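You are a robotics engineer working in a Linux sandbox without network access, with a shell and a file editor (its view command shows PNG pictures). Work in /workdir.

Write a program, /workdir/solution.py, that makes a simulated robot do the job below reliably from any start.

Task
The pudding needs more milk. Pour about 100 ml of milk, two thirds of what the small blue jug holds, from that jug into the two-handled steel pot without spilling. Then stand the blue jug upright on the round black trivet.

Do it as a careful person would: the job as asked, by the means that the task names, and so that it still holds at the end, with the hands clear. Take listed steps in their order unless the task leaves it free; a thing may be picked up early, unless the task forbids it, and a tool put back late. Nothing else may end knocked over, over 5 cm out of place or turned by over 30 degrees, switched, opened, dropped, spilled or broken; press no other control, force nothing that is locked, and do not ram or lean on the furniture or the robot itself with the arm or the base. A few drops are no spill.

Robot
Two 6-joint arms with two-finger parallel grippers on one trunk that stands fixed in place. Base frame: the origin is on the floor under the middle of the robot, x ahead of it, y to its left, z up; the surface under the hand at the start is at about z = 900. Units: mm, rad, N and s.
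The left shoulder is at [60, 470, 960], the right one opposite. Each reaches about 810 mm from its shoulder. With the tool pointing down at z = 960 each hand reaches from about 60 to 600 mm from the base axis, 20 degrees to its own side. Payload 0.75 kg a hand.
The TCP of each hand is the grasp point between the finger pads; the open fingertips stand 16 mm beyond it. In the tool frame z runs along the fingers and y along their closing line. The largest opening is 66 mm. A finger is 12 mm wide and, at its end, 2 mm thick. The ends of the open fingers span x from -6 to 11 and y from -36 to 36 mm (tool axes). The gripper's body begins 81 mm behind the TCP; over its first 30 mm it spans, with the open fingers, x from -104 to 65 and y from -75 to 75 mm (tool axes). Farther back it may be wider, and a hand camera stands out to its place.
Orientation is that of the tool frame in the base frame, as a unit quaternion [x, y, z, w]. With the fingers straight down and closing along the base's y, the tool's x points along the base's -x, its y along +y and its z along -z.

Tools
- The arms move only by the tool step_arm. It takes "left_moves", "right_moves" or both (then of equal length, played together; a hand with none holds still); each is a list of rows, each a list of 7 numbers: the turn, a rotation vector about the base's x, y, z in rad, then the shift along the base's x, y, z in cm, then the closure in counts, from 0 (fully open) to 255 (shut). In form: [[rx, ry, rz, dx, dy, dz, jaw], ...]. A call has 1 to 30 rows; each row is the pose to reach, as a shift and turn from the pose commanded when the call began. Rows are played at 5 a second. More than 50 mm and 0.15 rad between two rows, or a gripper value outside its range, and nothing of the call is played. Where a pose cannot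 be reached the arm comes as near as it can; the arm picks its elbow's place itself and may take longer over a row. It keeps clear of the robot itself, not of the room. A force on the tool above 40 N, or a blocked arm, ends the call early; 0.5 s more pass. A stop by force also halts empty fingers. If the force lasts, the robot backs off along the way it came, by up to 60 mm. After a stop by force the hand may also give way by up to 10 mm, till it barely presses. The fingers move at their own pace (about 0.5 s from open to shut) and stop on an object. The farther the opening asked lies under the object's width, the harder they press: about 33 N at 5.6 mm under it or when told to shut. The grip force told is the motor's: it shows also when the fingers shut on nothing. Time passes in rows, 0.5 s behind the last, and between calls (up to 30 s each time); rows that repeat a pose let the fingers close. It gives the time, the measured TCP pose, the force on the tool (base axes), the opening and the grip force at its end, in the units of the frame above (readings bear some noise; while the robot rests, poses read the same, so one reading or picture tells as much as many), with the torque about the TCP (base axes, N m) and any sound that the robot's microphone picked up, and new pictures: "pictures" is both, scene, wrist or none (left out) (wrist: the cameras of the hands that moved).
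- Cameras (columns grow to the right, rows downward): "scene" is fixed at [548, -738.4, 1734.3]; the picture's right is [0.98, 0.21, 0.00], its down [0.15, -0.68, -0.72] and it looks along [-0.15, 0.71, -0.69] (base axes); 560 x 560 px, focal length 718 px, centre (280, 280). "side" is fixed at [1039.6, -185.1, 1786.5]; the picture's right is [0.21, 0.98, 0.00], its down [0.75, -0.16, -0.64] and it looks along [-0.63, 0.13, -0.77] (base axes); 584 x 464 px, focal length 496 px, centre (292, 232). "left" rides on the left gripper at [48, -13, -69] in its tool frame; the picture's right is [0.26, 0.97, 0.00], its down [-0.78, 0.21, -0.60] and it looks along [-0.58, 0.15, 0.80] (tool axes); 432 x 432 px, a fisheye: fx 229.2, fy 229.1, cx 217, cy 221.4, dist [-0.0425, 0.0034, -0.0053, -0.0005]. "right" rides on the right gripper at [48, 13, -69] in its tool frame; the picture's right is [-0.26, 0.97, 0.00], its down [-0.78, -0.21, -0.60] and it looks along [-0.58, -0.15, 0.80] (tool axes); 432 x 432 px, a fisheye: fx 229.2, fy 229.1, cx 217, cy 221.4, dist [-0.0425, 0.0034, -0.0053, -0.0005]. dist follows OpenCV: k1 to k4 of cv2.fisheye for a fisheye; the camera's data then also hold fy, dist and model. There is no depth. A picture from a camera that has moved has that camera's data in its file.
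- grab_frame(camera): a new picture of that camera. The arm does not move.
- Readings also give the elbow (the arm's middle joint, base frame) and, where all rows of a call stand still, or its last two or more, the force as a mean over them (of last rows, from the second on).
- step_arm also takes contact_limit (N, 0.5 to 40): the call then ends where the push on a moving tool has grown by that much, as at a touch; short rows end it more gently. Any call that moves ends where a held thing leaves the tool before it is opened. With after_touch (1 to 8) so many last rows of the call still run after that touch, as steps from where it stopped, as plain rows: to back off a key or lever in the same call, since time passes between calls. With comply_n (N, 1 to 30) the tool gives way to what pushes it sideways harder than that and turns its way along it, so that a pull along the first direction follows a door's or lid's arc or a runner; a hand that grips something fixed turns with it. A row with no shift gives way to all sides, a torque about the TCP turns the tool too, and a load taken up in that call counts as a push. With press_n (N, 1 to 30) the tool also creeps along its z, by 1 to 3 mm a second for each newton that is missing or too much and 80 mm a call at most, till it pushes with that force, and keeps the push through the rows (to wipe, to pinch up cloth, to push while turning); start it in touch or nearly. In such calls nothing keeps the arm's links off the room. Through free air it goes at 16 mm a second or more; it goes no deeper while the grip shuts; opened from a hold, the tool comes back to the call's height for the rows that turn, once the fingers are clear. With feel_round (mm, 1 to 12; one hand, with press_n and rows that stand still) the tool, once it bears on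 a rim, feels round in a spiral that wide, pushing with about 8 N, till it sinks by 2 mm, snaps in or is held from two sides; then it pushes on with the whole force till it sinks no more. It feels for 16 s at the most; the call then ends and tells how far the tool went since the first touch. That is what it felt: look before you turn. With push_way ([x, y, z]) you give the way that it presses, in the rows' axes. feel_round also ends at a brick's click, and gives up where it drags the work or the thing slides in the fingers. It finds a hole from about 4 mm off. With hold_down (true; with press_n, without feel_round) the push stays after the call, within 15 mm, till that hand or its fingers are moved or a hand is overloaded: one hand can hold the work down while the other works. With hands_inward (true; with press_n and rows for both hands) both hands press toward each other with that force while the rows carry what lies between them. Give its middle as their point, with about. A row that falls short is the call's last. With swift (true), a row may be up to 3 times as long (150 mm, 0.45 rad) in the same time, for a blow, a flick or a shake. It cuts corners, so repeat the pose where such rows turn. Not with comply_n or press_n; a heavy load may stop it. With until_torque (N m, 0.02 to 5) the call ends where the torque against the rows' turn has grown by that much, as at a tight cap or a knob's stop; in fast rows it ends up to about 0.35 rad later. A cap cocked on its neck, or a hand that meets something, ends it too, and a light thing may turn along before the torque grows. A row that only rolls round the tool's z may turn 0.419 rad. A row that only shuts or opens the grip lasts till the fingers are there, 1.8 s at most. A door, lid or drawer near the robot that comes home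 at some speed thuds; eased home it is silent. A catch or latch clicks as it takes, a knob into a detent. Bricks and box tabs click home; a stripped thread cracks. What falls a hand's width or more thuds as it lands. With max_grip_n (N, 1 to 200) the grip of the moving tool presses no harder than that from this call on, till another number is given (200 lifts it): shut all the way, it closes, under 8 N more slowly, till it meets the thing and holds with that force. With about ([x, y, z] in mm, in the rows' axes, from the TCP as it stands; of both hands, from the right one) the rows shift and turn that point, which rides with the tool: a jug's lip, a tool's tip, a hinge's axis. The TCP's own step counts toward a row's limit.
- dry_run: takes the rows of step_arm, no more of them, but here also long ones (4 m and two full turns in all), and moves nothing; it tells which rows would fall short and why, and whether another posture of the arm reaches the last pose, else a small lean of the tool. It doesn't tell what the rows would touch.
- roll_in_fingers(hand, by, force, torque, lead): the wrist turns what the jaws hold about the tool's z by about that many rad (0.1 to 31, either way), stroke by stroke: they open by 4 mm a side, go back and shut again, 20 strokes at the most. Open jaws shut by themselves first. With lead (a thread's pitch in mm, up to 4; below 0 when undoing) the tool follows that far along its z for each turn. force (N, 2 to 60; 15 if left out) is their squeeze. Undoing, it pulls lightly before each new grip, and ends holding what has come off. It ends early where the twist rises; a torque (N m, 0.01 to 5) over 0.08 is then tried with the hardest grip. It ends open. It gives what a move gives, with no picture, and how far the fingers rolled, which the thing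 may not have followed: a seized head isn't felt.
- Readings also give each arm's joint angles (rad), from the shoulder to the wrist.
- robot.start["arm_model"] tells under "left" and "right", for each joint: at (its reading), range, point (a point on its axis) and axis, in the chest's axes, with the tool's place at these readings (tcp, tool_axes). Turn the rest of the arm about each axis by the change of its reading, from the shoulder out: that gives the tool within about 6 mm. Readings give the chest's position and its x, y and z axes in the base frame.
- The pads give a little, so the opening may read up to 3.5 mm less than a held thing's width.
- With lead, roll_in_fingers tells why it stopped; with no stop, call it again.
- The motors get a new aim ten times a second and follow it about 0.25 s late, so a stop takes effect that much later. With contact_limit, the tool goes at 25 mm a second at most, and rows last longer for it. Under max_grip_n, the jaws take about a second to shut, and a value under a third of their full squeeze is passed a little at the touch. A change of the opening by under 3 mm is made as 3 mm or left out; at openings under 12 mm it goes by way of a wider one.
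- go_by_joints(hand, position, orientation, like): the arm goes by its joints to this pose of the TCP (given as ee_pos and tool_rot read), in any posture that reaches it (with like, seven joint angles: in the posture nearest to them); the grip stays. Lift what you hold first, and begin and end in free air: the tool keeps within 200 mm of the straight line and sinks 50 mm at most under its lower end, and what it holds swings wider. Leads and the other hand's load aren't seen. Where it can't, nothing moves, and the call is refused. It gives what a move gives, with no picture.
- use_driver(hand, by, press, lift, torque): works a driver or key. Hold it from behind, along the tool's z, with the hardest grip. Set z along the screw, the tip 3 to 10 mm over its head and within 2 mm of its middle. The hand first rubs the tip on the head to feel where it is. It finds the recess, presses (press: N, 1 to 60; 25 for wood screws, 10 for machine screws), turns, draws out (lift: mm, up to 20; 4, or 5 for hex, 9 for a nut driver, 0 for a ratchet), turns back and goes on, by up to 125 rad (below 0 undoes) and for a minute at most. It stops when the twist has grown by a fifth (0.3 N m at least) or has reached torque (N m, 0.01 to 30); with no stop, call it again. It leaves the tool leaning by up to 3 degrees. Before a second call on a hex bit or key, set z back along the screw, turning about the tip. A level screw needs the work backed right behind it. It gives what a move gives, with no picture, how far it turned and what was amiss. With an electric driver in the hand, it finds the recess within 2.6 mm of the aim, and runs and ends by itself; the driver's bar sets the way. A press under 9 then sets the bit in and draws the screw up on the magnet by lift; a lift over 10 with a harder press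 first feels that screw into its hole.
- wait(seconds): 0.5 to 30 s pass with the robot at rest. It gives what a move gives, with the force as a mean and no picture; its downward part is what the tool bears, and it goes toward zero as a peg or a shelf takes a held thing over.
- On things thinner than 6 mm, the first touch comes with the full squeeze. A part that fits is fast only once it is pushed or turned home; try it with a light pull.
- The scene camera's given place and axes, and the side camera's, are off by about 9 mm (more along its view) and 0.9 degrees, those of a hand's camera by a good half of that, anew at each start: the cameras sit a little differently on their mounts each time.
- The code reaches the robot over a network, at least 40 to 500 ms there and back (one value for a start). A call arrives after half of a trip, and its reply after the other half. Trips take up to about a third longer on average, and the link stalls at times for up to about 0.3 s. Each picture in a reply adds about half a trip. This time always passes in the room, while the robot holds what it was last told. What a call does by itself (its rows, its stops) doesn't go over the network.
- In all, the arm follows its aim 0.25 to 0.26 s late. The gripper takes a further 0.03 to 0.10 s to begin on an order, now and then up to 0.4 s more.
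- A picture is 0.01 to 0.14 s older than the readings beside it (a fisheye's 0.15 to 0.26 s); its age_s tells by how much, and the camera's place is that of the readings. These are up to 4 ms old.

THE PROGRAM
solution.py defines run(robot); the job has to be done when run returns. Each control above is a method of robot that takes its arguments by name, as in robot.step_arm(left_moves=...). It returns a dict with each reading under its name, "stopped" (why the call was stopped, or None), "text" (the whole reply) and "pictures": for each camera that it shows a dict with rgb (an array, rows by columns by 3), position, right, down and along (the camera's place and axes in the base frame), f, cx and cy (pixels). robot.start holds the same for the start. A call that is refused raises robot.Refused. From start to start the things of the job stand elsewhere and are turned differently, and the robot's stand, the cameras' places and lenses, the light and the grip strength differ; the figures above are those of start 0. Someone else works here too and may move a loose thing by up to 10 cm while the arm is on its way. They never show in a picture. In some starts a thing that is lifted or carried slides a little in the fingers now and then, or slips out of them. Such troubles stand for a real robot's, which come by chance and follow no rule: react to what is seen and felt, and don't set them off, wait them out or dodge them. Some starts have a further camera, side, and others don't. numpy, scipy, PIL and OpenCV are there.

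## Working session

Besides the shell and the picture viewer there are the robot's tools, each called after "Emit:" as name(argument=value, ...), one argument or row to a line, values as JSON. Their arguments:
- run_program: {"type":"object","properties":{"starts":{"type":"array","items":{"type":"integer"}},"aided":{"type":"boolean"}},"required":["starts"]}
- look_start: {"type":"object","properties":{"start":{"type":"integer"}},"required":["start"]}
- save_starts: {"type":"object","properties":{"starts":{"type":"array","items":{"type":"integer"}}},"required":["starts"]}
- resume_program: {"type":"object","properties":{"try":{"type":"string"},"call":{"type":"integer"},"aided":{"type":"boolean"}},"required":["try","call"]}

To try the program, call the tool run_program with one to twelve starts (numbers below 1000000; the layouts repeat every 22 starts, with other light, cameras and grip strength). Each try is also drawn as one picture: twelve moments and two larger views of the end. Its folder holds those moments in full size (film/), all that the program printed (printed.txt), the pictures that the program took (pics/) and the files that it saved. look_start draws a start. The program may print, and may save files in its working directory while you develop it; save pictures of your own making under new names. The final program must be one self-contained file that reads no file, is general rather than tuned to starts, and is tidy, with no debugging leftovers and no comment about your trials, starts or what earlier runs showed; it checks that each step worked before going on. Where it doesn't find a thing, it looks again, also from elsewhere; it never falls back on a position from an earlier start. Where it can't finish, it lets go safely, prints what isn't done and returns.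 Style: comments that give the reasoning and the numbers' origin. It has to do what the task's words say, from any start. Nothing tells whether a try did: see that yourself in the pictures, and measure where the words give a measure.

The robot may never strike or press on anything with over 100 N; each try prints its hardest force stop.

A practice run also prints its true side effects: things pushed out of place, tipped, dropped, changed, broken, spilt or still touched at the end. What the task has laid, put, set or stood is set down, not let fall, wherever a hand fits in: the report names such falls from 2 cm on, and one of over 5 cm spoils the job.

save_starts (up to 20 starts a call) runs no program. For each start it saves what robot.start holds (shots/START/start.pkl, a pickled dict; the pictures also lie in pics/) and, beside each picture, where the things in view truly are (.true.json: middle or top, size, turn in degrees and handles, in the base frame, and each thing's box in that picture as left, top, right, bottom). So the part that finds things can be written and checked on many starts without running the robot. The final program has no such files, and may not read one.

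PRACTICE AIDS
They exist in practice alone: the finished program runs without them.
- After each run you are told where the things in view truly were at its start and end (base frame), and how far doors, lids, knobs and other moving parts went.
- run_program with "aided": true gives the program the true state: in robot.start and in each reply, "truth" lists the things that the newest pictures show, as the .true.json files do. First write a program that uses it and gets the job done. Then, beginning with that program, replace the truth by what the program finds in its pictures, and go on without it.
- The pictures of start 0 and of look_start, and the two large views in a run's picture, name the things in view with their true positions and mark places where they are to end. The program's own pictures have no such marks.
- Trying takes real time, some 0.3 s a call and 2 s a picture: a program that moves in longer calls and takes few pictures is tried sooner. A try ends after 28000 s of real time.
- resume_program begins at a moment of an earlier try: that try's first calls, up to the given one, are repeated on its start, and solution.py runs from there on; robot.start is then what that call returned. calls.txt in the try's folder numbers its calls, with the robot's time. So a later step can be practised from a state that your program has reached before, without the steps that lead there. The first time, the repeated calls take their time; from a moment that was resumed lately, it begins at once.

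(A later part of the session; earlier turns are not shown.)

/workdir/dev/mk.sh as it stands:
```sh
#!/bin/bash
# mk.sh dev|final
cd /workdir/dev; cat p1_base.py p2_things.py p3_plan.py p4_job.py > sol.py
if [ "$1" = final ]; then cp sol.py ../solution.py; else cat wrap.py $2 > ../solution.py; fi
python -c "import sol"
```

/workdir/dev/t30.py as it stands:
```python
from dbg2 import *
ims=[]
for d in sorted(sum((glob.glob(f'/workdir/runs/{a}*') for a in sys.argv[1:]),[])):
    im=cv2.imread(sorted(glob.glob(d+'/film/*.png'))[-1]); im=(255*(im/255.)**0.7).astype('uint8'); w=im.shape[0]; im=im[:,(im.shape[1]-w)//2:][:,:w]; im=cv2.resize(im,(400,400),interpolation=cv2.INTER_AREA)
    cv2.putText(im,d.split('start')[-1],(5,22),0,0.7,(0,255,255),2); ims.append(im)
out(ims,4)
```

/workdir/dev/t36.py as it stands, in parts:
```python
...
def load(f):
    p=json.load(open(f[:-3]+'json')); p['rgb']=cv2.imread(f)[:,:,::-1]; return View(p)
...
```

```bash
cd /workdir/dev && ./mk.sh final && cp sol.py final_v4.py && md5sum ../solution.py && awk 'length>120' ../solution.py; grep -nE "open\(|pickle|truth|import " ../solution.py; python -c "
import pickle; s=pickle.load(open('/workdir/shots/1001/start.pkl','rb')); print(list(s)); print(s['text'][:600])"
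```

```text
876f3d639db86c24ada3ef2b1012ef61  ../solution.py
12:import copy
13:import itertools
14:from collections import namedtuple
16:import cv2
17:import numpy as np
18:from scipy.interpolate import CubicSpline
19:from scipy.ndimage import map_coordinates
20:from scipy.spatial.transform import Rotation
['stopped', 'text', 'time_s', 'left_ee_pos', 'left_tool_rot', 'left_contact_force', 'left_wrist_torque', 'left_gripper_width', 'left_finger_force', 'left_joint angles', 'left_elbow', 'right_ee_pos', 'right_tool_rot', 'right_contact_force', 'right_wrist_torque', 'right_gripper_width', 'right_finger_force', 'right_joint angles', 'right_elbow', 'chest position', 'chest axes', 'pictures', 'arm_model']
time_s: 0.0
left_ee_pos: [250.7, 146.2, 1208.0]
left_tool_rot: [0.0, 1.0, 0.004, -0.003]
left_contact_force: [1.3, -1.2, 1.4]
left_wrist_torque: [0.0, -0.03, -0.05]
left_gripper_width: 66.1
left_finger_force: 0.0
left_joint angles: [1.038, 0.25, 0.0, 0.71, 0.0, 2.19, 1.038]
left_elbow: [127.1, 355.9, 1236.0]
right_ee_pos: [300.9, -470.1, 1158.5]
right_tool_rot: [-0.002, 1.0, -0.001, -0.003]
right_contact_force: [-0.3, 0.0, 0.1]
right_wrist_torque: [-0.01, 0.04, -0.02]
right_gripper_width: 66.1
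right_finger_force: 0.1
right_joint angles: [0.0, -0.335, 0.0, 1.583, -0.002, 1.901, -0.003]
right_el
```

Emit:
run_program(
  starts=[177,178,179,180,181,182,183,184,185,186,187,198],
)

```text
start 177: the program ran to its end; ended at 385 s after 262 calls; force stops 0; side effects: none; picture: runs/040_start177/film.png
truly, at the start (base frame, mm): milk jug middle [326.0, 171.0, 950.0], turned 116.0 degrees; steel pot middle [530.0, -70.0, 951.0], turned -90.0 degrees; trivet top [582.0, 215.0, 918.0], turned 109.0 degrees; ramekin middle [597.0, -525.0, 932.0], turned -53.0 degrees; ramekin middle [597.0, -395.0, 932.0], turned -90.0 degrees; ramekin middle [597.0, -655.0, 932.0], turned -16.0 degrees; wooden tray middle [662.0, -525.0, 931.0], turned -90.0 degrees
truly, at the end (base frame, mm): milk jug middle [596.0, 221.0, 968.0], turned 0.0 degrees; steel pot middle [530.0, -70.0, 951.0], turned -90.0 degrees; trivet top [582.0, 215.0, 918.0], turned 109.0 degrees; ramekin middle [597.0, -525.0, 932.0], turned -53.0 degrees; ramekin middle [597.0, -395.0, 932.0], turned -90.0 degrees; ramekin middle [597.0, -655.0, 932.0], turned -16.0 degrees; front right knob middle [643.0, 567.0, 921.0], turned to 0.0 degrees (shut 0.0, open 160.0)
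truly, parts that move: top baking drawer unit drawer slides from 0 (shut) to 470 (open) mm: 0 at the start, 0 to 0 on the way, 0 at the end; oven temperature dial turns from 0 (shut) to 260 (open) degrees: 0 at the start, 0 to 0 on the way, 0 at the end; front right knob turns from 0 (shut) to 160 (open) degrees: 0 at the start, 0 to 0 on the way, 0 at the end; back right knob turns from 0 (shut) to 160 (open) degrees: 0 at the start, 0 to 0 on the way, 0 at the end; second baking drawer unit drawer slides from 0 (shut) to 470 (open) mm: 0 at the start, 0 to 0 on the way, 0 at the end; kitchen scale tare button slides from 0 (shut) to 2 (open) mm: -0 at the start, -0 to -0 on the way, -0 at the end; back left knob turns from 0 (shut) to 160 (open) degrees: 0 at the start, 0 to 0 on the way, 0 at the end
The jug has slid in the fingers and needs a new grip.
The jug has slid in the fingers and needs a new grip.
Done: about 107 of 100 ml are poured.
Done: the jug stands upright on the trivet.

start 178: the program ran to its end; ended at 240 s after 156 calls; force stops 0; side effects: none; picture: runs/040_start178/film.png
truly, at the start (base frame, mm): milk jug middle [345.0, -11.0, 950.0], turned 92.0 degrees; steel pot middle [530.0, -120.0, 951.0], turned -90.0 degrees; trivet top [561.0, 206.0, 918.0], turned 91.0 degrees; ramekin middle [597.0, -445.0, 932.0], turned -90.0 degrees; ramekin middle [597.0, -575.0, 932.0], turned -53.0 degrees; trivet middle [561.0, 206.0, 909.0], turned 91.0 degrees; ramekin middle [597.0, -705.0, 932.0], turned -16.0 degrees
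truly, at the end (base frame, mm): milk jug middle [571.0, 207.0, 968.0], turned -32.0 degrees; steel pot middle [530.0, -120.0, 951.0], turned -90.0 degrees; trivet top [561.0, 206.0, 918.0], turned 91.0 degrees; ramekin middle [597.0, -445.0, 932.0], turned -90.0 degrees; ramekin middle [597.0, -575.0, 932.0], turned -53.0 degrees; front right knob middle [643.0, 517.0, 921.0], turned to 0.0 degrees (shut 0.0, open 160.0); back right knob middle [643.0, 570.0, 921.0], turned to 0.0 degrees (shut 0.0, open 160.0); oven temperature dial middle [535.0, 431.0, 808.0], turned to 0.0 degrees (shut 0.0, open 260.0)
truly, parts that move: front right knob turns from 0 (shut) to 160 (open) degrees: 0 at the start, 0 to 0 on the way, 0 at the end; oven temperature dial turns from 0 (shut) to 260 (open) degrees: 0 at the start, 0 to 0 on the way, 0 at the end; back right knob turns from 0 (shut) to 160 (open) degrees: 0 at the start, 0 to 0 on the way, 0 at the end; back left knob turns from 0 (shut) to 160 (open) degrees: 0 at the start, 0 to 0 on the way, 0 at the end; top baking drawer unit drawer slides from 0 (shut) to 470 (open) mm: 0 at the start, 0 to 0 on the way, 0 at the end; kitchen scale tare button slides from 0 (shut) to 2 (open) mm: -0 at the start, -0 to -0 on the way, -0 at the end; second baking drawer unit drawer slides from 0 (shut) to 470 (open) mm: 0 at the start, 0 to 0 on the way, 0 at the end; front left knob turns from 0 (shut) to 160 (open) degrees: 0 at the start, 0 to 0 on the way, 0 at the end
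Done: about 101 of 100 ml are poured.
Done: the jug stands upright on the trivet.

start 179: the program ran to its end; ended at 481 s after 280 calls; force stops 0; side effects: none; picture: runs/040_start179/film.png
truly, at the start (base frame, mm): milk jug middle [287.0, 252.0, 950.0], turned 76.0 degrees; steel pot middle [524.0, -60.0, 951.0], turned 94.0 degrees; trivet top [550.0, 282.0, 918.0], turned 115.0 degrees; ramekin middle [597.0, -475.0, 932.0], turned -53.0 degrees; ramekin middle [597.0, -345.0, 932.0], turned -90.0 degrees; ramekin middle [597.0, -605.0, 932.0], turned -16.0 degrees; trivet middle [550.0, 282.0, 909.0], turned 115.0 degrees; wooden tray middle [662.0, -475.0, 931.0], turned -90.0 degrees
truly, at the end (base frame, mm): milk jug middle [540.0, 285.0, 968.0], turned 133.0 degrees; steel pot middle [524.0, -60.0, 951.0], turned 94.0 degrees; ramekin middle [597.0, -475.0, 932.0], turned -53.0 degrees; trivet middle [550.0, 282.0, 909.0], turned 115.0 degrees; ramekin middle [597.0, -345.0, 932.0], turned -90.0 degrees; ramekin middle [597.0, -605.0, 932.0], turned -16.0 degrees; oven temperature dial middle [535.0, 531.0, 808.0], turned to 0.0 degrees (shut 0.0, open 260.0); front right knob middle [643.0, 617.0, 921.0], turned to 0.0 degrees (shut 0.0, open 160.0)
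truly, parts that move: oven temperature dial turns from 0 (shut) to 260 (open) degrees: 0 at the start, 0 to 0 on the way, 0 at the end; front right knob turns from 0 (shut) to 160 (open) degrees: 0 at the start, 0 to 0 on the way, 0 at the end; top baking drawer unit drawer slides from 0 (shut) to 470 (open) mm: 0 at the start, 0 to 0 on the way, 0 at the end; second baking drawer unit drawer slides from 0 (shut) to 470 (open) mm: 0 at the start, 0 to 0 on the way, 0 at the end; kitchen scale tare button slides from 0 (shut) to 2 (open) mm: -0 at the start, -0 to -0 on the way, -0 at the end; back right knob turns from 0 (shut) to 160 (open) degrees: 0 at the start, 0 to 0 on the way, 0 at the end; back left knob turns from 0 (shut) to 160 (open) degrees: 0 at the start, 0 to 0 on the way, 0 at the end
The jug has slid in the fingers and needs a new grip.
The jug has slid in the fingers and needs a new grip.
Done: about 101 of 100 ml are poured.
Done: the jug stands upright on the trivet.

start 180: the program ran to its end; ended at 378 s after 204 calls; force stops 0; side effects: none; picture: runs/040_start180/film.png
truly, at the start (base frame, mm): milk jug middle [322.0, 145.0, 950.0], turned -103.0 degrees; steel pot middle [530.0, -70.0, 951.0], turned -90.0 degrees; trivet top [560.0, 246.0, 918.0], turned -158.0 degrees; ramekin middle [597.0, -525.0, 932.0], turned -53.0 degrees; ramekin middle [597.0, -395.0, 932.0], turned -90.0 degrees; trivet middle [560.0, 246.0, 909.0], turned -158.0 degrees; ramekin middle [597.0, -655.0, 932.0], turned -16.0 degrees; wooden tray middle [662.0, -525.0, 931.0], turned -90.0 degrees
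truly, at the end (base frame, mm): milk jug middle [554.0, 255.0, 968.0], turned 118.0 degrees; steel pot middle [530.0, -70.0, 951.0], turned -90.0 degrees; ramekin middle [597.0, -525.0, 932.0], turned -53.0 degrees; ramekin middle [597.0, -395.0, 932.0], turned -90.0 degrees; trivet middle [560.0, 246.0, 909.0], turned -158.0 degrees; ramekin middle [597.0, -655.0, 932.0], turned -16.0 degrees; oven temperature dial middle [535.0, 481.0, 808.0], turned to 0.0 degrees (shut 0.0, open 260.0); front right knob middle [643.0, 567.0, 921.0], turned to 0.0 degrees (shut 0.0, open 160.0)
truly, parts that move: top baking drawer unit drawer slides from 0 (shut) to 470 (open) mm: 0 at the start, 0 to 0 on the way, 0 at the end; oven temperature dial turns from 0 (shut) to 260 (open) degrees: 0 at the start, 0 to 0 on the way, 0 at the end; front right knob turns from 0 (shut) to 160 (open) degrees: 0 at the start, 0 to 0 on the way, 0 at the end; back right knob turns from 0 (shut) to 160 (open) degrees: 0 at the start, 0 to 0 on the way, 0 at the end; second baking drawer unit drawer slides from 0 (shut) to 470 (open) mm: 0 at the start, 0 to 0 on the way, 0 at the end; kitchen scale tare button slides from 0 (shut) to 2 (open) mm: -0 at the start, -0 to -0 on the way, -0 at the end; back left knob turns from 0 (shut) to 160 (open) degrees: 0 at the start, 0 to 0 on the way, 0 at the end
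Done: about 97 of 100 ml are poured.
Done: the jug stands upright on the trivet.

start 181: the program ran to its end; ended at 161 s after 98 calls; force stops 0; side effects: none; picture: runs/040_start181/film.png
truly, at the start (base frame, mm): milk jug middle [436.0, 242.0, 950.0], turned -88.0 degrees; steel pot middle [517.0, -31.0, 951.0], turned -81.0 degrees; trivet top [594.0, 324.0, 918.0], turned -78.0 degrees; ramekin middle [597.0, -475.0, 932.0], turned -53.0 degrees; ramekin middle [597.0, -345.0, 932.0], turned -90.0 degrees; ramekin middle [597.0, -605.0, 932.0], turned -16.0 degrees; trivet middle [594.0, 324.0, 909.0], turned -78.0 degrees; wooden tray middle [662.0, -475.0, 931.0], turned -90.0 degrees
truly, at the end (base frame, mm): milk jug middle [617.0, 291.0, 968.0], turned -19.0 degrees; steel pot middle [517.0, -31.0, 951.0], turned -81.0 degrees; ramekin middle [597.0, -475.0, 932.0], turned -53.0 degrees; ramekin middle [597.0, -345.0, 932.0], turned -90.0 degrees; ramekin middle [597.0, -605.0, 932.0], turned -16.0 degrees; trivet middle [594.0, 324.0, 909.0], turned -78.0 degrees; oven temperature dial middle [535.0, 531.0, 808.0], turned to 0.0 degrees (shut 0.0, open 260.0); front right knob middle [643.0, 617.0, 921.0], turned to 0.0 degrees (shut 0.0, open 160.0); wooden tray middle [662.0, -475.0, 931.0], turned -90.0 degrees
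truly, parts that move: top baking drawer unit drawer slides from 0 (shut) to 470 (open) mm: 0 at the start, 0 to 0 on the way, 0 at the end; oven temperature dial turns from 0 (shut) to 260 (open) degrees: 0 at the start, 0 to 0 on the way, 0 at the end; front right knob turns from 0 (shut) to 160 (open) degrees: 0 at the start, 0 to 0 on the way, 0 at the end; second baking drawer unit drawer slides from 0 (shut) to 470 (open) mm: 0 at the start, 0 to 0 on the way, 0 at the end; kitchen scale tare button slides from 0 (shut) to 2 (open) mm: -0 at the start, -0 to -0 on the way, -0 at the end; back right knob turns from 0 (shut) to 160 (open) degrees: 0 at the start, 0 to 0 on the way, 0 at the end; back left knob turns from 0 (shut) to 160 (open) degrees: 0 at the start, 0 to 0 on the way, 0 at the end; front left knob turns from 0 (shut) to 160 (open) degrees: 0 at the start, 0 to 0 on the way, 0 at the end
Done: about 94 of 100 ml are poured.
Done: the jug stands upright on the trivet.

start 182: the program ran to its end; ended at 386 s after 235 calls; force stops 0; side effects: none; picture: runs/040_start182/film.png
truly, at the start (base frame, mm): milk jug middle [294.0, 162.0, 950.0], turned -118.0 degrees; steel pot middle [530.0, -70.0, 951.0], turned -90.0 degrees; trivet top [619.0, 235.0, 918.0], turned 104.0 degrees; ramekin middle [597.0, -525.0, 932.0], turned -53.0 degrees; ramekin middle [597.0, -395.0, 932.0], turned -90.0 degrees; ramekin middle [597.0, -655.0, 932.0], turned -16.0 degrees; wooden tray middle [662.0, -525.0, 931.0], turned -90.0 degrees
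truly, at the end (base frame, mm): milk jug middle [632.0, 214.0, 968.0], turned -12.0 degrees; steel pot middle [530.0, -70.0, 951.0], turned -90.0 degrees; trivet top [619.0, 235.0, 918.0], turned 104.0 degrees; ramekin middle [597.0, -525.0, 932.0], turned -53.0 degrees; ramekin middle [597.0, -395.0, 932.0], turned -90.0 degrees; ramekin middle [597.0, -655.0, 932.0], turned -16.0 degrees; front right knob middle [643.0, 567.0, 921.0], turned to 0.0 degrees (shut 0.0, open 160.0); wooden tray middle [662.0, -525.0, 931.0], turned -90.0 degrees
truly, parts that move: top baking drawer unit drawer slides from 0 (shut) to 470 (open) mm: 0 at the start, 0 to 0 on the way, 0 at the end; oven temperature dial turns from 0 (shut) to 260 (open) degrees: 0 at the start, 0 to 0 on the way, 0 at the end; front right knob turns from 0 (shut) to 160 (open) degrees: 0 at the start, 0 to 0 on the way, 0 at the end; back right knob turns from 0 (shut) to 160 (open) degrees: 0 at the start, 0 to 0 on the way, 0 at the end; second baking drawer unit drawer slides from 0 (shut) to 470 (open) mm: 0 at the start, 0 to 0 on the way, 0 at the end; kitchen scale tare button slides from 0 (shut) to 2 (open) mm: -0 at the start, -0 to -0 on the way, -0 at the end; back left knob turns from 0 (shut) to 160 (open) degrees: 0 at the start, 0 to 0 on the way, 0 at the end; front left knob turns from 0 (shut) to 160 (open) degrees: 0 at the start, 0 to 0 on the way, 0 at the end
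The jug has slid in the fingers and needs a new grip.
Done: about 98 of 100 ml are poured.
Done: the jug stands upright on the trivet.

start 183: the program ran to its end; ended at 390 s after 255 calls; force stops 0; side effects: none; picture: runs/040_start183/film.png
truly, at the start (base frame, mm): milk jug middle [445.0, 123.0, 950.0], turned -103.0 degrees; steel pot middle [580.0, -120.0, 951.0], turned -90.0 degrees; trivet top [665.0, 193.0, 918.0], turned -87.0 degrees; ramekin middle [647.0, -445.0, 932.0], turned -90.0 degrees; ramekin middle [647.0, -575.0, 932.0], turned -53.0 degrees
truly, at the end (base frame, mm): milk jug middle [656.0, 194.0, 968.0], turned -21.0 degrees; steel pot middle [580.0, -120.0, 951.0], turned -90.0 degrees; trivet top [665.0, 193.0, 918.0], turned -87.0 degrees; ramekin middle [647.0, -445.0, 932.0], turned -90.0 degrees; ramekin middle [647.0, -575.0, 932.0], turned -53.0 degrees
truly, parts that move: top baking drawer unit drawer slides from 0 (shut) to 470 (open) mm: 0 at the start, 0 to 0 on the way, 0 at the end; oven temperature dial turns from 0 (shut) to 260 (open) degrees: 0 at the start, 0 to 0 on the way, 0 at the end; front right knob turns from 0 (shut) to 160 (open) degrees: 0 at the start, 0 to 0 on the way, 0 at the end; second baking drawer unit drawer slides from 0 (shut) to 470 (open) mm: 0 at the start, 0 to 0 on the way, 0 at the end; kitchen scale tare button slides from 0 (shut) to 2 (open) mm: -0 at the start, -0 to -0 on the way, -0 at the end; back right knob turns from 0 (shut) to 160 (open) degrees: 0 at the start, 0 to 0 on the way, 0 at the end; back left knob turns from 0 (shut) to 160 (open) degrees: 0 at the start, 0 to 0 on the way, 0 at the end; front left knob turns from 0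 (shut) to 160 (open) degrees: 0 at the start, 0 to 0 on the way, 0 at the end
Done: about 95 of 100 ml are poured.
Done: the jug stands upright on the trivet.

start 184: the program ran to its end; ended at 284 s after 183 calls; force stops 0; side effects: none; picture: runs/040_start184/film.png
truly, at the start (base frame, mm): milk jug middle [295.0, -27.0, 950.0], turned 177.0 degrees; steel pot middle [530.0, -120.0, 951.0], turned -90.0 degrees; trivet top [550.0, 195.0, 918.0], turned 18.0 degrees; ramekin middle [597.0, -445.0, 932.0], turned -90.0 degrees; ramekin middle [597.0, -575.0, 932.0], turned -53.0 degrees; front right knob middle [643.0, 517.0, 921.0], turned to 0.0 degrees (shut 0.0, open 160.0); oven temperature dial middle [535.0, 431.0, 808.0], turned to 0.0 degrees (shut 0.0, open 260.0); back right knob middle [643.0, 570.0, 921.0], turned to 0.0 degrees (shut 0.0, open 160.0); ramekin middle [597.0, -705.0, 932.0], turned -16.0 degrees; back left knob middle [643.0, 623.0, 921.0], turned to 0.0 degrees (shut 0.0, open 160.0); trivet middle [550.0, 195.0, 909.0], turned 18.0 degrees; wooden tray middle [662.0, -575.0, 931.0], turned -90.0 degrees
truly, at the end (base frame, mm): milk jug middle [563.0, 184.0, 968.0], turned -35.0 degrees; steel pot middle [530.0, -120.0, 951.0], turned -90.0 degrees; ramekin middle [597.0, -445.0, 932.0], turned -90.0 degrees; ramekin middle [597.0, -575.0, 932.0], turned -53.0 degrees; front right knob middle [643.0, 517.0, 921.0], turned to 0.0 degrees (shut 0.0, open 160.0); oven temperature dial middle [535.0, 431.0, 808.0], turned to 0.0 degrees (shut 0.0, open 260.0); back right knob middle [643.0, 570.0, 921.0], turned to 0.0 degrees (shut 0.0, open 160.0)
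truly, parts that move: front right knob turns from 0 (shut) to 160 (open) degrees: 0 at the start, 0 to 0 on the way, 0 at the end; oven temperature dial turns from 0 (shut) to 260 (open) degrees: 0 at the start, 0 to 0 on the way, 0 at the end; back right knob turns from 0 (shut) to 160 (open) degrees: 0 at the start, 0 to 0 on the way, 0 at the end; back left knob turns from 0 (shut) to 160 (open) degrees: 0 at the start, 0 to 0 on the way, 0 at the end; top baking drawer unit drawer slides from 0 (shut) to 470 (open) mm: 0 at the start, 0 to 0 on the way, 0 at the end; second baking drawer unit drawer slides from 0 (shut) to 470 (open) mm: 0 at the start, 0 to 0 on the way, 0 at the end; kitchen scale tare button slides from 0 (shut) to 2 (open) mm: -0 at the start, -0 to -0 on the way, -0 at the end; front left knob turns from 0 (shut) to 160 (open) degrees: 0 at the start, 0 to 0 on the way, 0 at the end
Done: about 102 of 100 ml are poured.
Done: the jug stands upright on the trivet.

start 185: the program ran to its end; ended at 199 s after 104 calls; force stops 0; side effects: none; picture: runs/040_start185/film.png
truly, at the start (base frame, mm): milk jug middle [415.0, 203.0, 950.0], turned -129.0 degrees; steel pot middle [528.0, -51.0, 951.0], turned -90.0 degrees; trivet top [619.0, 268.0, 918.0], turned 6.0 degrees; ramekin middle [597.0, -525.0, 932.0], turned -53.0 degrees; ramekin middle [597.0, -395.0, 932.0], turned -90.0 degrees; ramekin middle [597.0, -655.0, 932.0], turned -16.0 degrees; wooden tray middle [662.0, -525.0, 931.0], turned -90.0 degrees; trivet middle [619.0, 268.0, 909.0], turned 6.0 degrees
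truly, at the end (base frame, mm): milk jug middle [612.0, 249.0, 968.0], turned -43.0 degrees; steel pot middle [528.0, -51.0, 951.0], turned -90.0 degrees; trivet top [619.0, 268.0, 918.0], turned 6.0 degrees; ramekin middle [597.0, -525.0, 932.0], turned -53.0 degrees; ramekin middle [597.0, -395.0, 932.0], turned -90.0 degrees; oven temperature dial middle [535.0, 481.0, 808.0], turned to 0.0 degrees (shut 0.0, open 260.0); front right knob middle [643.0, 567.0, 921.0], turned to 0.0 degrees (shut 0.0, open 160.0); ramekin middle [597.0, -655.0, 932.0], turned -16.0 degrees; back right knob middle [643.0, 620.0, 921.0], turned to 0.0 degrees (shut 0.0, open 160.0)
truly, parts that move: oven temperature dial turns from 0 (shut) to 260 (open) degrees: 0 at the start, 0 to 0 on the way, 0 at the end; top baking drawer unit drawer slides from 0 (shut) to 470 (open) mm: 0 at the start, 0 to 0 on the way, 0 at the end; front right knob turns from 0 (shut) to 160 (open) degrees: 0 at the start, 0 to 0 on the way, 0 at the end; back right knob turns from 0 (shut) to 160 (open) degrees: 0 at the start, 0 to 0 on the way, 0 at the end; back left knob turns from 0 (shut) to 160 (open) degrees: 0 at the start, 0 to 0 on the way, 0 at the end; second baking drawer unit drawer slides from 0 (shut) to 470 (open) mm: 0 at the start, 0 to 0 on the way, 0 at the end; kitchen scale tare button slides from 0 (shut) to 2 (open) mm: -0 at the start, -0 to -0 on the way, -0 at the end; front left knob turns from 0 (shut) to 160 (open) degrees: 0 at the start, 0 to 0 on the way, 0 at the end
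Done: about 94 of 100 ml are poured.
Done: the jug stands upright on the trivet.

start 186: the program ran to its end; ended at 163 s after 97 calls; force stops 0; side effects: none; picture: runs/040_start186/film.png
truly, at the start (base frame, mm): milk jug middle [340.0, 128.0, 950.0], turned -122.0 degrees; steel pot middle [530.0, -20.0, 951.0], turned -90.0 degrees; trivet top [578.0, 297.0, 918.0], turned -59.0 degrees; ramekin middle [597.0, -475.0, 932.0], turned -53.0 degrees; ramekin middle [597.0, -345.0, 932.0], turned -90.0 degrees; ramekin middle [597.0, -605.0, 932.0], turned -16.0 degrees; trivet middle [578.0, 297.0, 909.0], turned -59.0 degrees; wooden tray middle [662.0, -475.0, 931.0], turned -90.0 degrees
truly, at the end (base frame, mm): milk jug middle [598.0, 267.0, 968.0], turned -32.0 degrees; steel pot middle [530.0, -20.0, 951.0], turned -90.0 degrees; trivet top [578.0, 297.0, 918.0], turned -59.0 degrees; ramekin middle [597.0, -475.0, 932.0], turned -53.0 degrees; ramekin middle [597.0, -345.0, 932.0], turned -90.0 degrees; trivet middle [578.0, 297.0, 909.0], turned -59.0 degrees; ramekin middle [597.0, -605.0, 932.0], turned -16.0 degrees; front right knob middle [643.0, 617.0, 921.0], turned to 0.0 degrees (shut 0.0, open 160.0); wooden tray middle [662.0, -475.0, 931.0], turned -90.0 degrees
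truly, parts that move: top baking drawer unit drawer slides from 0 (shut) to 470 (open) mm: 0 at the start, 0 to 0 on the way, 0 at the end; oven temperature dial turns from 0 (shut) to 260 (open) degrees: 0 at the start, 0 to 0 on the way, 0 at the end; front right knob turns from 0 (shut) to 160 (open) degrees: 0 at the start, 0 to 0 on the way, 0 at the end; second baking drawer unit drawer slides from 0 (shut) to 470 (open) mm: 0 at the start, 0 to 0 on the way, 0 at the end; kitchen scale tare button slides from 0 (shut) to 2 (open) mm: -0 at the start, -0 to -0 on the way, -0 at the end; back right knob turns from 0 (shut) to 160 (open) degrees: 0 at the start, 0 to 0 on the way, 0 at the end; back left knob turns from 0 (shut) to 160 (open) degrees: 0 at the start, 0 to 0 on the way, 0 at the end
Done: about 101 of 100 ml are poured.
Done: the jug stands upright on the trivet.

start 187: the program ran to its end; ended at 507 s after 320 calls; force stops 0; side effects: none; picture: runs/040_start187/film.png
truly, at the start (base frame, mm): milk jug middle [299.0, 29.0, 950.0], turned -82.0 degrees; steel pot middle [528.0, -118.0, 951.0], turned 95.0 degrees; trivet top [544.0, 201.0, 918.0], turned -12.0 degrees; ramekin middle [597.0, -525.0, 932.0], turned -53.0 degrees; ramekin middle [597.0, -395.0, 932.0], turned -90.0 degrees; ramekin middle [597.0, -655.0, 932.0], turned -16.0 degrees; oven temperature dial middle [535.0, 481.0, 808.0], turned to 0.0 degrees (shut 0.0, open 260.0); front right knob middle [643.0, 567.0, 921.0], turned to 0.0 degrees (shut 0.0, open 160.0); trivet middle [544.0, 201.0, 909.0], turned -12.0 degrees; wooden tray middle [662.0, -525.0, 931.0], turned -90.0 degrees; back right knob middle [643.0, 620.0, 921.0],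 turned to 0.0 degrees (shut 0.0, open 160.0)
truly, at the end (base frame, mm): milk jug middle [544.0, 199.0, 968.0], turned -20.0 degrees; steel pot middle [528.0, -118.0, 951.0], turned 95.0 degrees; ramekin middle [597.0, -525.0, 932.0], turned -53.0 degrees; ramekin middle [597.0, -395.0, 932.0], turned -90.0 degrees; ramekin middle [597.0, -655.0, 932.0], turned -16.0 degrees; oven temperature dial middle [535.0, 481.0, 808.0], turned to 0.0 degrees (shut 0.0, open 260.0); trivet middle [544.0, 201.0, 909.0], turned -12.0 degrees; wooden tray middle [662.0, -525.0, 931.0], turned -90.0 degrees
truly, parts that move: oven temperature dial turns from 0 (shut) to 260 (open) degrees: 0 at the start, 0 to 0 on the way, 0 at the end; front right knob turns from 0 (shut) to 160 (open) degrees: 0 at the start, 0 to 0 on the way, 0 at the end; back right knob turns from 0 (shut) to 160 (open) degrees: 0 at the start, 0 to 0 on the way, 0 at the end; top baking drawer unit drawer slides from 0 (shut) to 470 (open) mm: 0 at the start, 0 to 0 on the way, 0 at the end; second baking drawer unit drawer slides from 0 (shut) to 470 (open) mm: 0 at the start, 0 to 0 on the way, 0 at the end; kitchen scale tare button slides from 0 (shut) to 2 (open) mm: -0 at the start, -0 to -0 on the way, -0 at the end
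The jug has slid in the fingers and needs a new grip.
The jug has slid in the fingers and needs a new grip.
The jug has slid in the fingers and needs a new grip.
Done: about 100 of 100 ml are poured.
Done: the jug stands upright on the trivet.

start 198: the program ran to its end; ended at 327 s after 208 calls; force stops 0; side effects: none; picture: runs/040_start198/film.png
truly, at the start (base frame, mm): milk jug middle [365.0, 111.0, 950.0], turned 125.0 degrees; steel pot middle [580.0, -70.0, 951.0], turned -90.0 degrees; trivet top [584.0, 285.0, 918.0], turned 0.0 degrees; ramekin middle [647.0, -525.0, 932.0], turned -53.0 degrees; ramekin middle [647.0, -395.0, 932.0], turned -90.0 degrees; trivet middle [584.0, 285.0, 909.0], turned 0.0 degrees
truly, at the end (base frame, mm): milk jug middle [589.0, 278.0, 968.0], turned 106.0 degrees; steel pot middle [580.0, -70.0, 951.0], turned -90.0 degrees; trivet top [584.0, 285.0, 918.0], turned 0.0 degrees; trivet middle [584.0, 285.0, 909.0], turned 0.0 degrees; ramekin middle [647.0, -525.0, 932.0], turned -53.0 degrees; ramekin middle [647.0, -395.0, 932.0], turned -90.0 degrees
truly, parts that move: top baking drawer unit drawer slides from 0 (shut) to 470 (open) mm: 0 at the start, 0 to 0 on the way, 0 at the end; second baking drawer unit drawer slides from 0 (shut) to 470 (open) mm: 0 at the start, 0 to 0 on the way, 0 at the end; kitchen scale tare button slides from 0 (shut) to 2 (open) mm: -0 at the start, -0 to -0 on the way, -0 at the end; front right knob turns from 0 (shut) to 160 (open) degrees: 0 at the start, 0 to 0 on the way, 0 at the end; back right knob turns from 0 (shut) to 160 (open) degrees: 0 at the start, 0 to 0 on the way, 0 at the end; back left knob turns from 0 (shut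) to 160 (open) degrees: 0 at the start, 0 to 0 on the way, 0 at the end; oven temperature dial turns from 0 (shut) to 260 (open) degrees: 0 at the start, 0 to 0 on the way, 0 at the end
Done: about 100 of 100 ml are poured.
Done: the jug stands upright on the trivet.
```

```bash
cd /workdir/dev && cat t29.py; python t30.py 040 && cp out.png end040.png && python t29.py 040 && cp out.png milk040.png
```

```text
# independent look at the milk level in the pictures of unlogged runs
from dbg2 import *
import os
from multiprocessing import Pool
def one(d):
    res=[]
    for f in sorted(glob.glob(d+'/pics/*_left.png')+glob.glob(d+'/pics/*_right.png')):
        p=json.load(open(f[:-3]+'json')); p['rgb']=cv2.imread(f)[:,:,::-1]; side='left' if 'left' in f else 'right'
        v=View(p); aim=v.eye+190*v.pose[:3,:3]@rx(rad(18))[:,2]
        if abs(aim[2]-1009)>45 or f.endswith(('000_left.png','000_right.png')): continue
        m=shifted(nominal_mount(side),[4,0,-7]); y,x=(np.indices(v.free.shape)-v.c[::-1,None,None])/v.f[0]
        v=v.without(finger_mask(v.at(m),66)|(np.hypot(x,y)>1)|(y>0.63))
        J,s=find_jug(v,COUNTER)
        if J is None or s<0.6: continue
        J,s=fit_jug(v,J)
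        if norm(apply(J,MOUTH)-aim)>70 or tilt(J)>0.25: continue
        h=milk_level(v,J); local=v.within(J)
        pts=None if h is None else apply(J,rings(PROFILE([h])-WALL,[h],heading(-local.eye)+np.linspace(-.7,.7,5))[0])
        im=overlay(v,None,z=2,pts=pts); c=((v.project(apply(J,88*UP))+.5)*2).astype(int)
        im=np.pad(im,((100,100),(105,105),(0,0)))[c[1]:c[1]+200,c[0]:c[0]+210].copy()
        ml=None if h is None else round(float(np.interp(h,*LEVELS)))
        cv2.putText(im,f"{d.split('start')[-1]} #{os.path.basename(f)[:3]} {ml}",(5,16),0,0.5,(0,255,255),2); res.append((os.path.basename(f)[:3],ml,im))
    return d,res
if __name__=='__main__':
    ds=sorted(sum((glob.glob(f'/workdir/runs/{a}*') for a in sys.argv[1:]),[])); ims=[]
    for d,res in Pool(4).map(one,ds):
        print(d.split('/')[-1],[(a,b) for a,b,_ in res]); ims+=[r[2] for r in res]
    out(ims,6)
040_start177 [('003', 151), ('158', 45), ('205', 76), ('244', 46), ('285', None)]
040_start178 [('005', 146), ('115', 45)]
040_start179 [('003', 150), ('014', 149), ('172', 49), ('177', 46), ('217', 46), ('255', 46), ('305', 47)]
040_start180 [('003', 150), ('170', 54), ('227', 55)]
040_start181 [('003', 153), ('104', 52), ('108', 59)]
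040_start182 [('003', 150), ('117', 121), ('204', 52), ('212', None), ('258', None)]
040_start183 [('003', 150), ('070', 149), ('222', 56), ('227', None), ('277', None)]
040_start184 [('004', 153), ('055', 138), ('145', 51)]
040_start185 [('003', 151), ('112', None), ('116', 58)]
040_start186 [('003', 148), ('108', 47)]
040_start187 [('004', 149), ('156', 148), ('254', 49), ('299', 48)]
040_start198 [('003', 154), ('168', 54), ('229', 57)]
```

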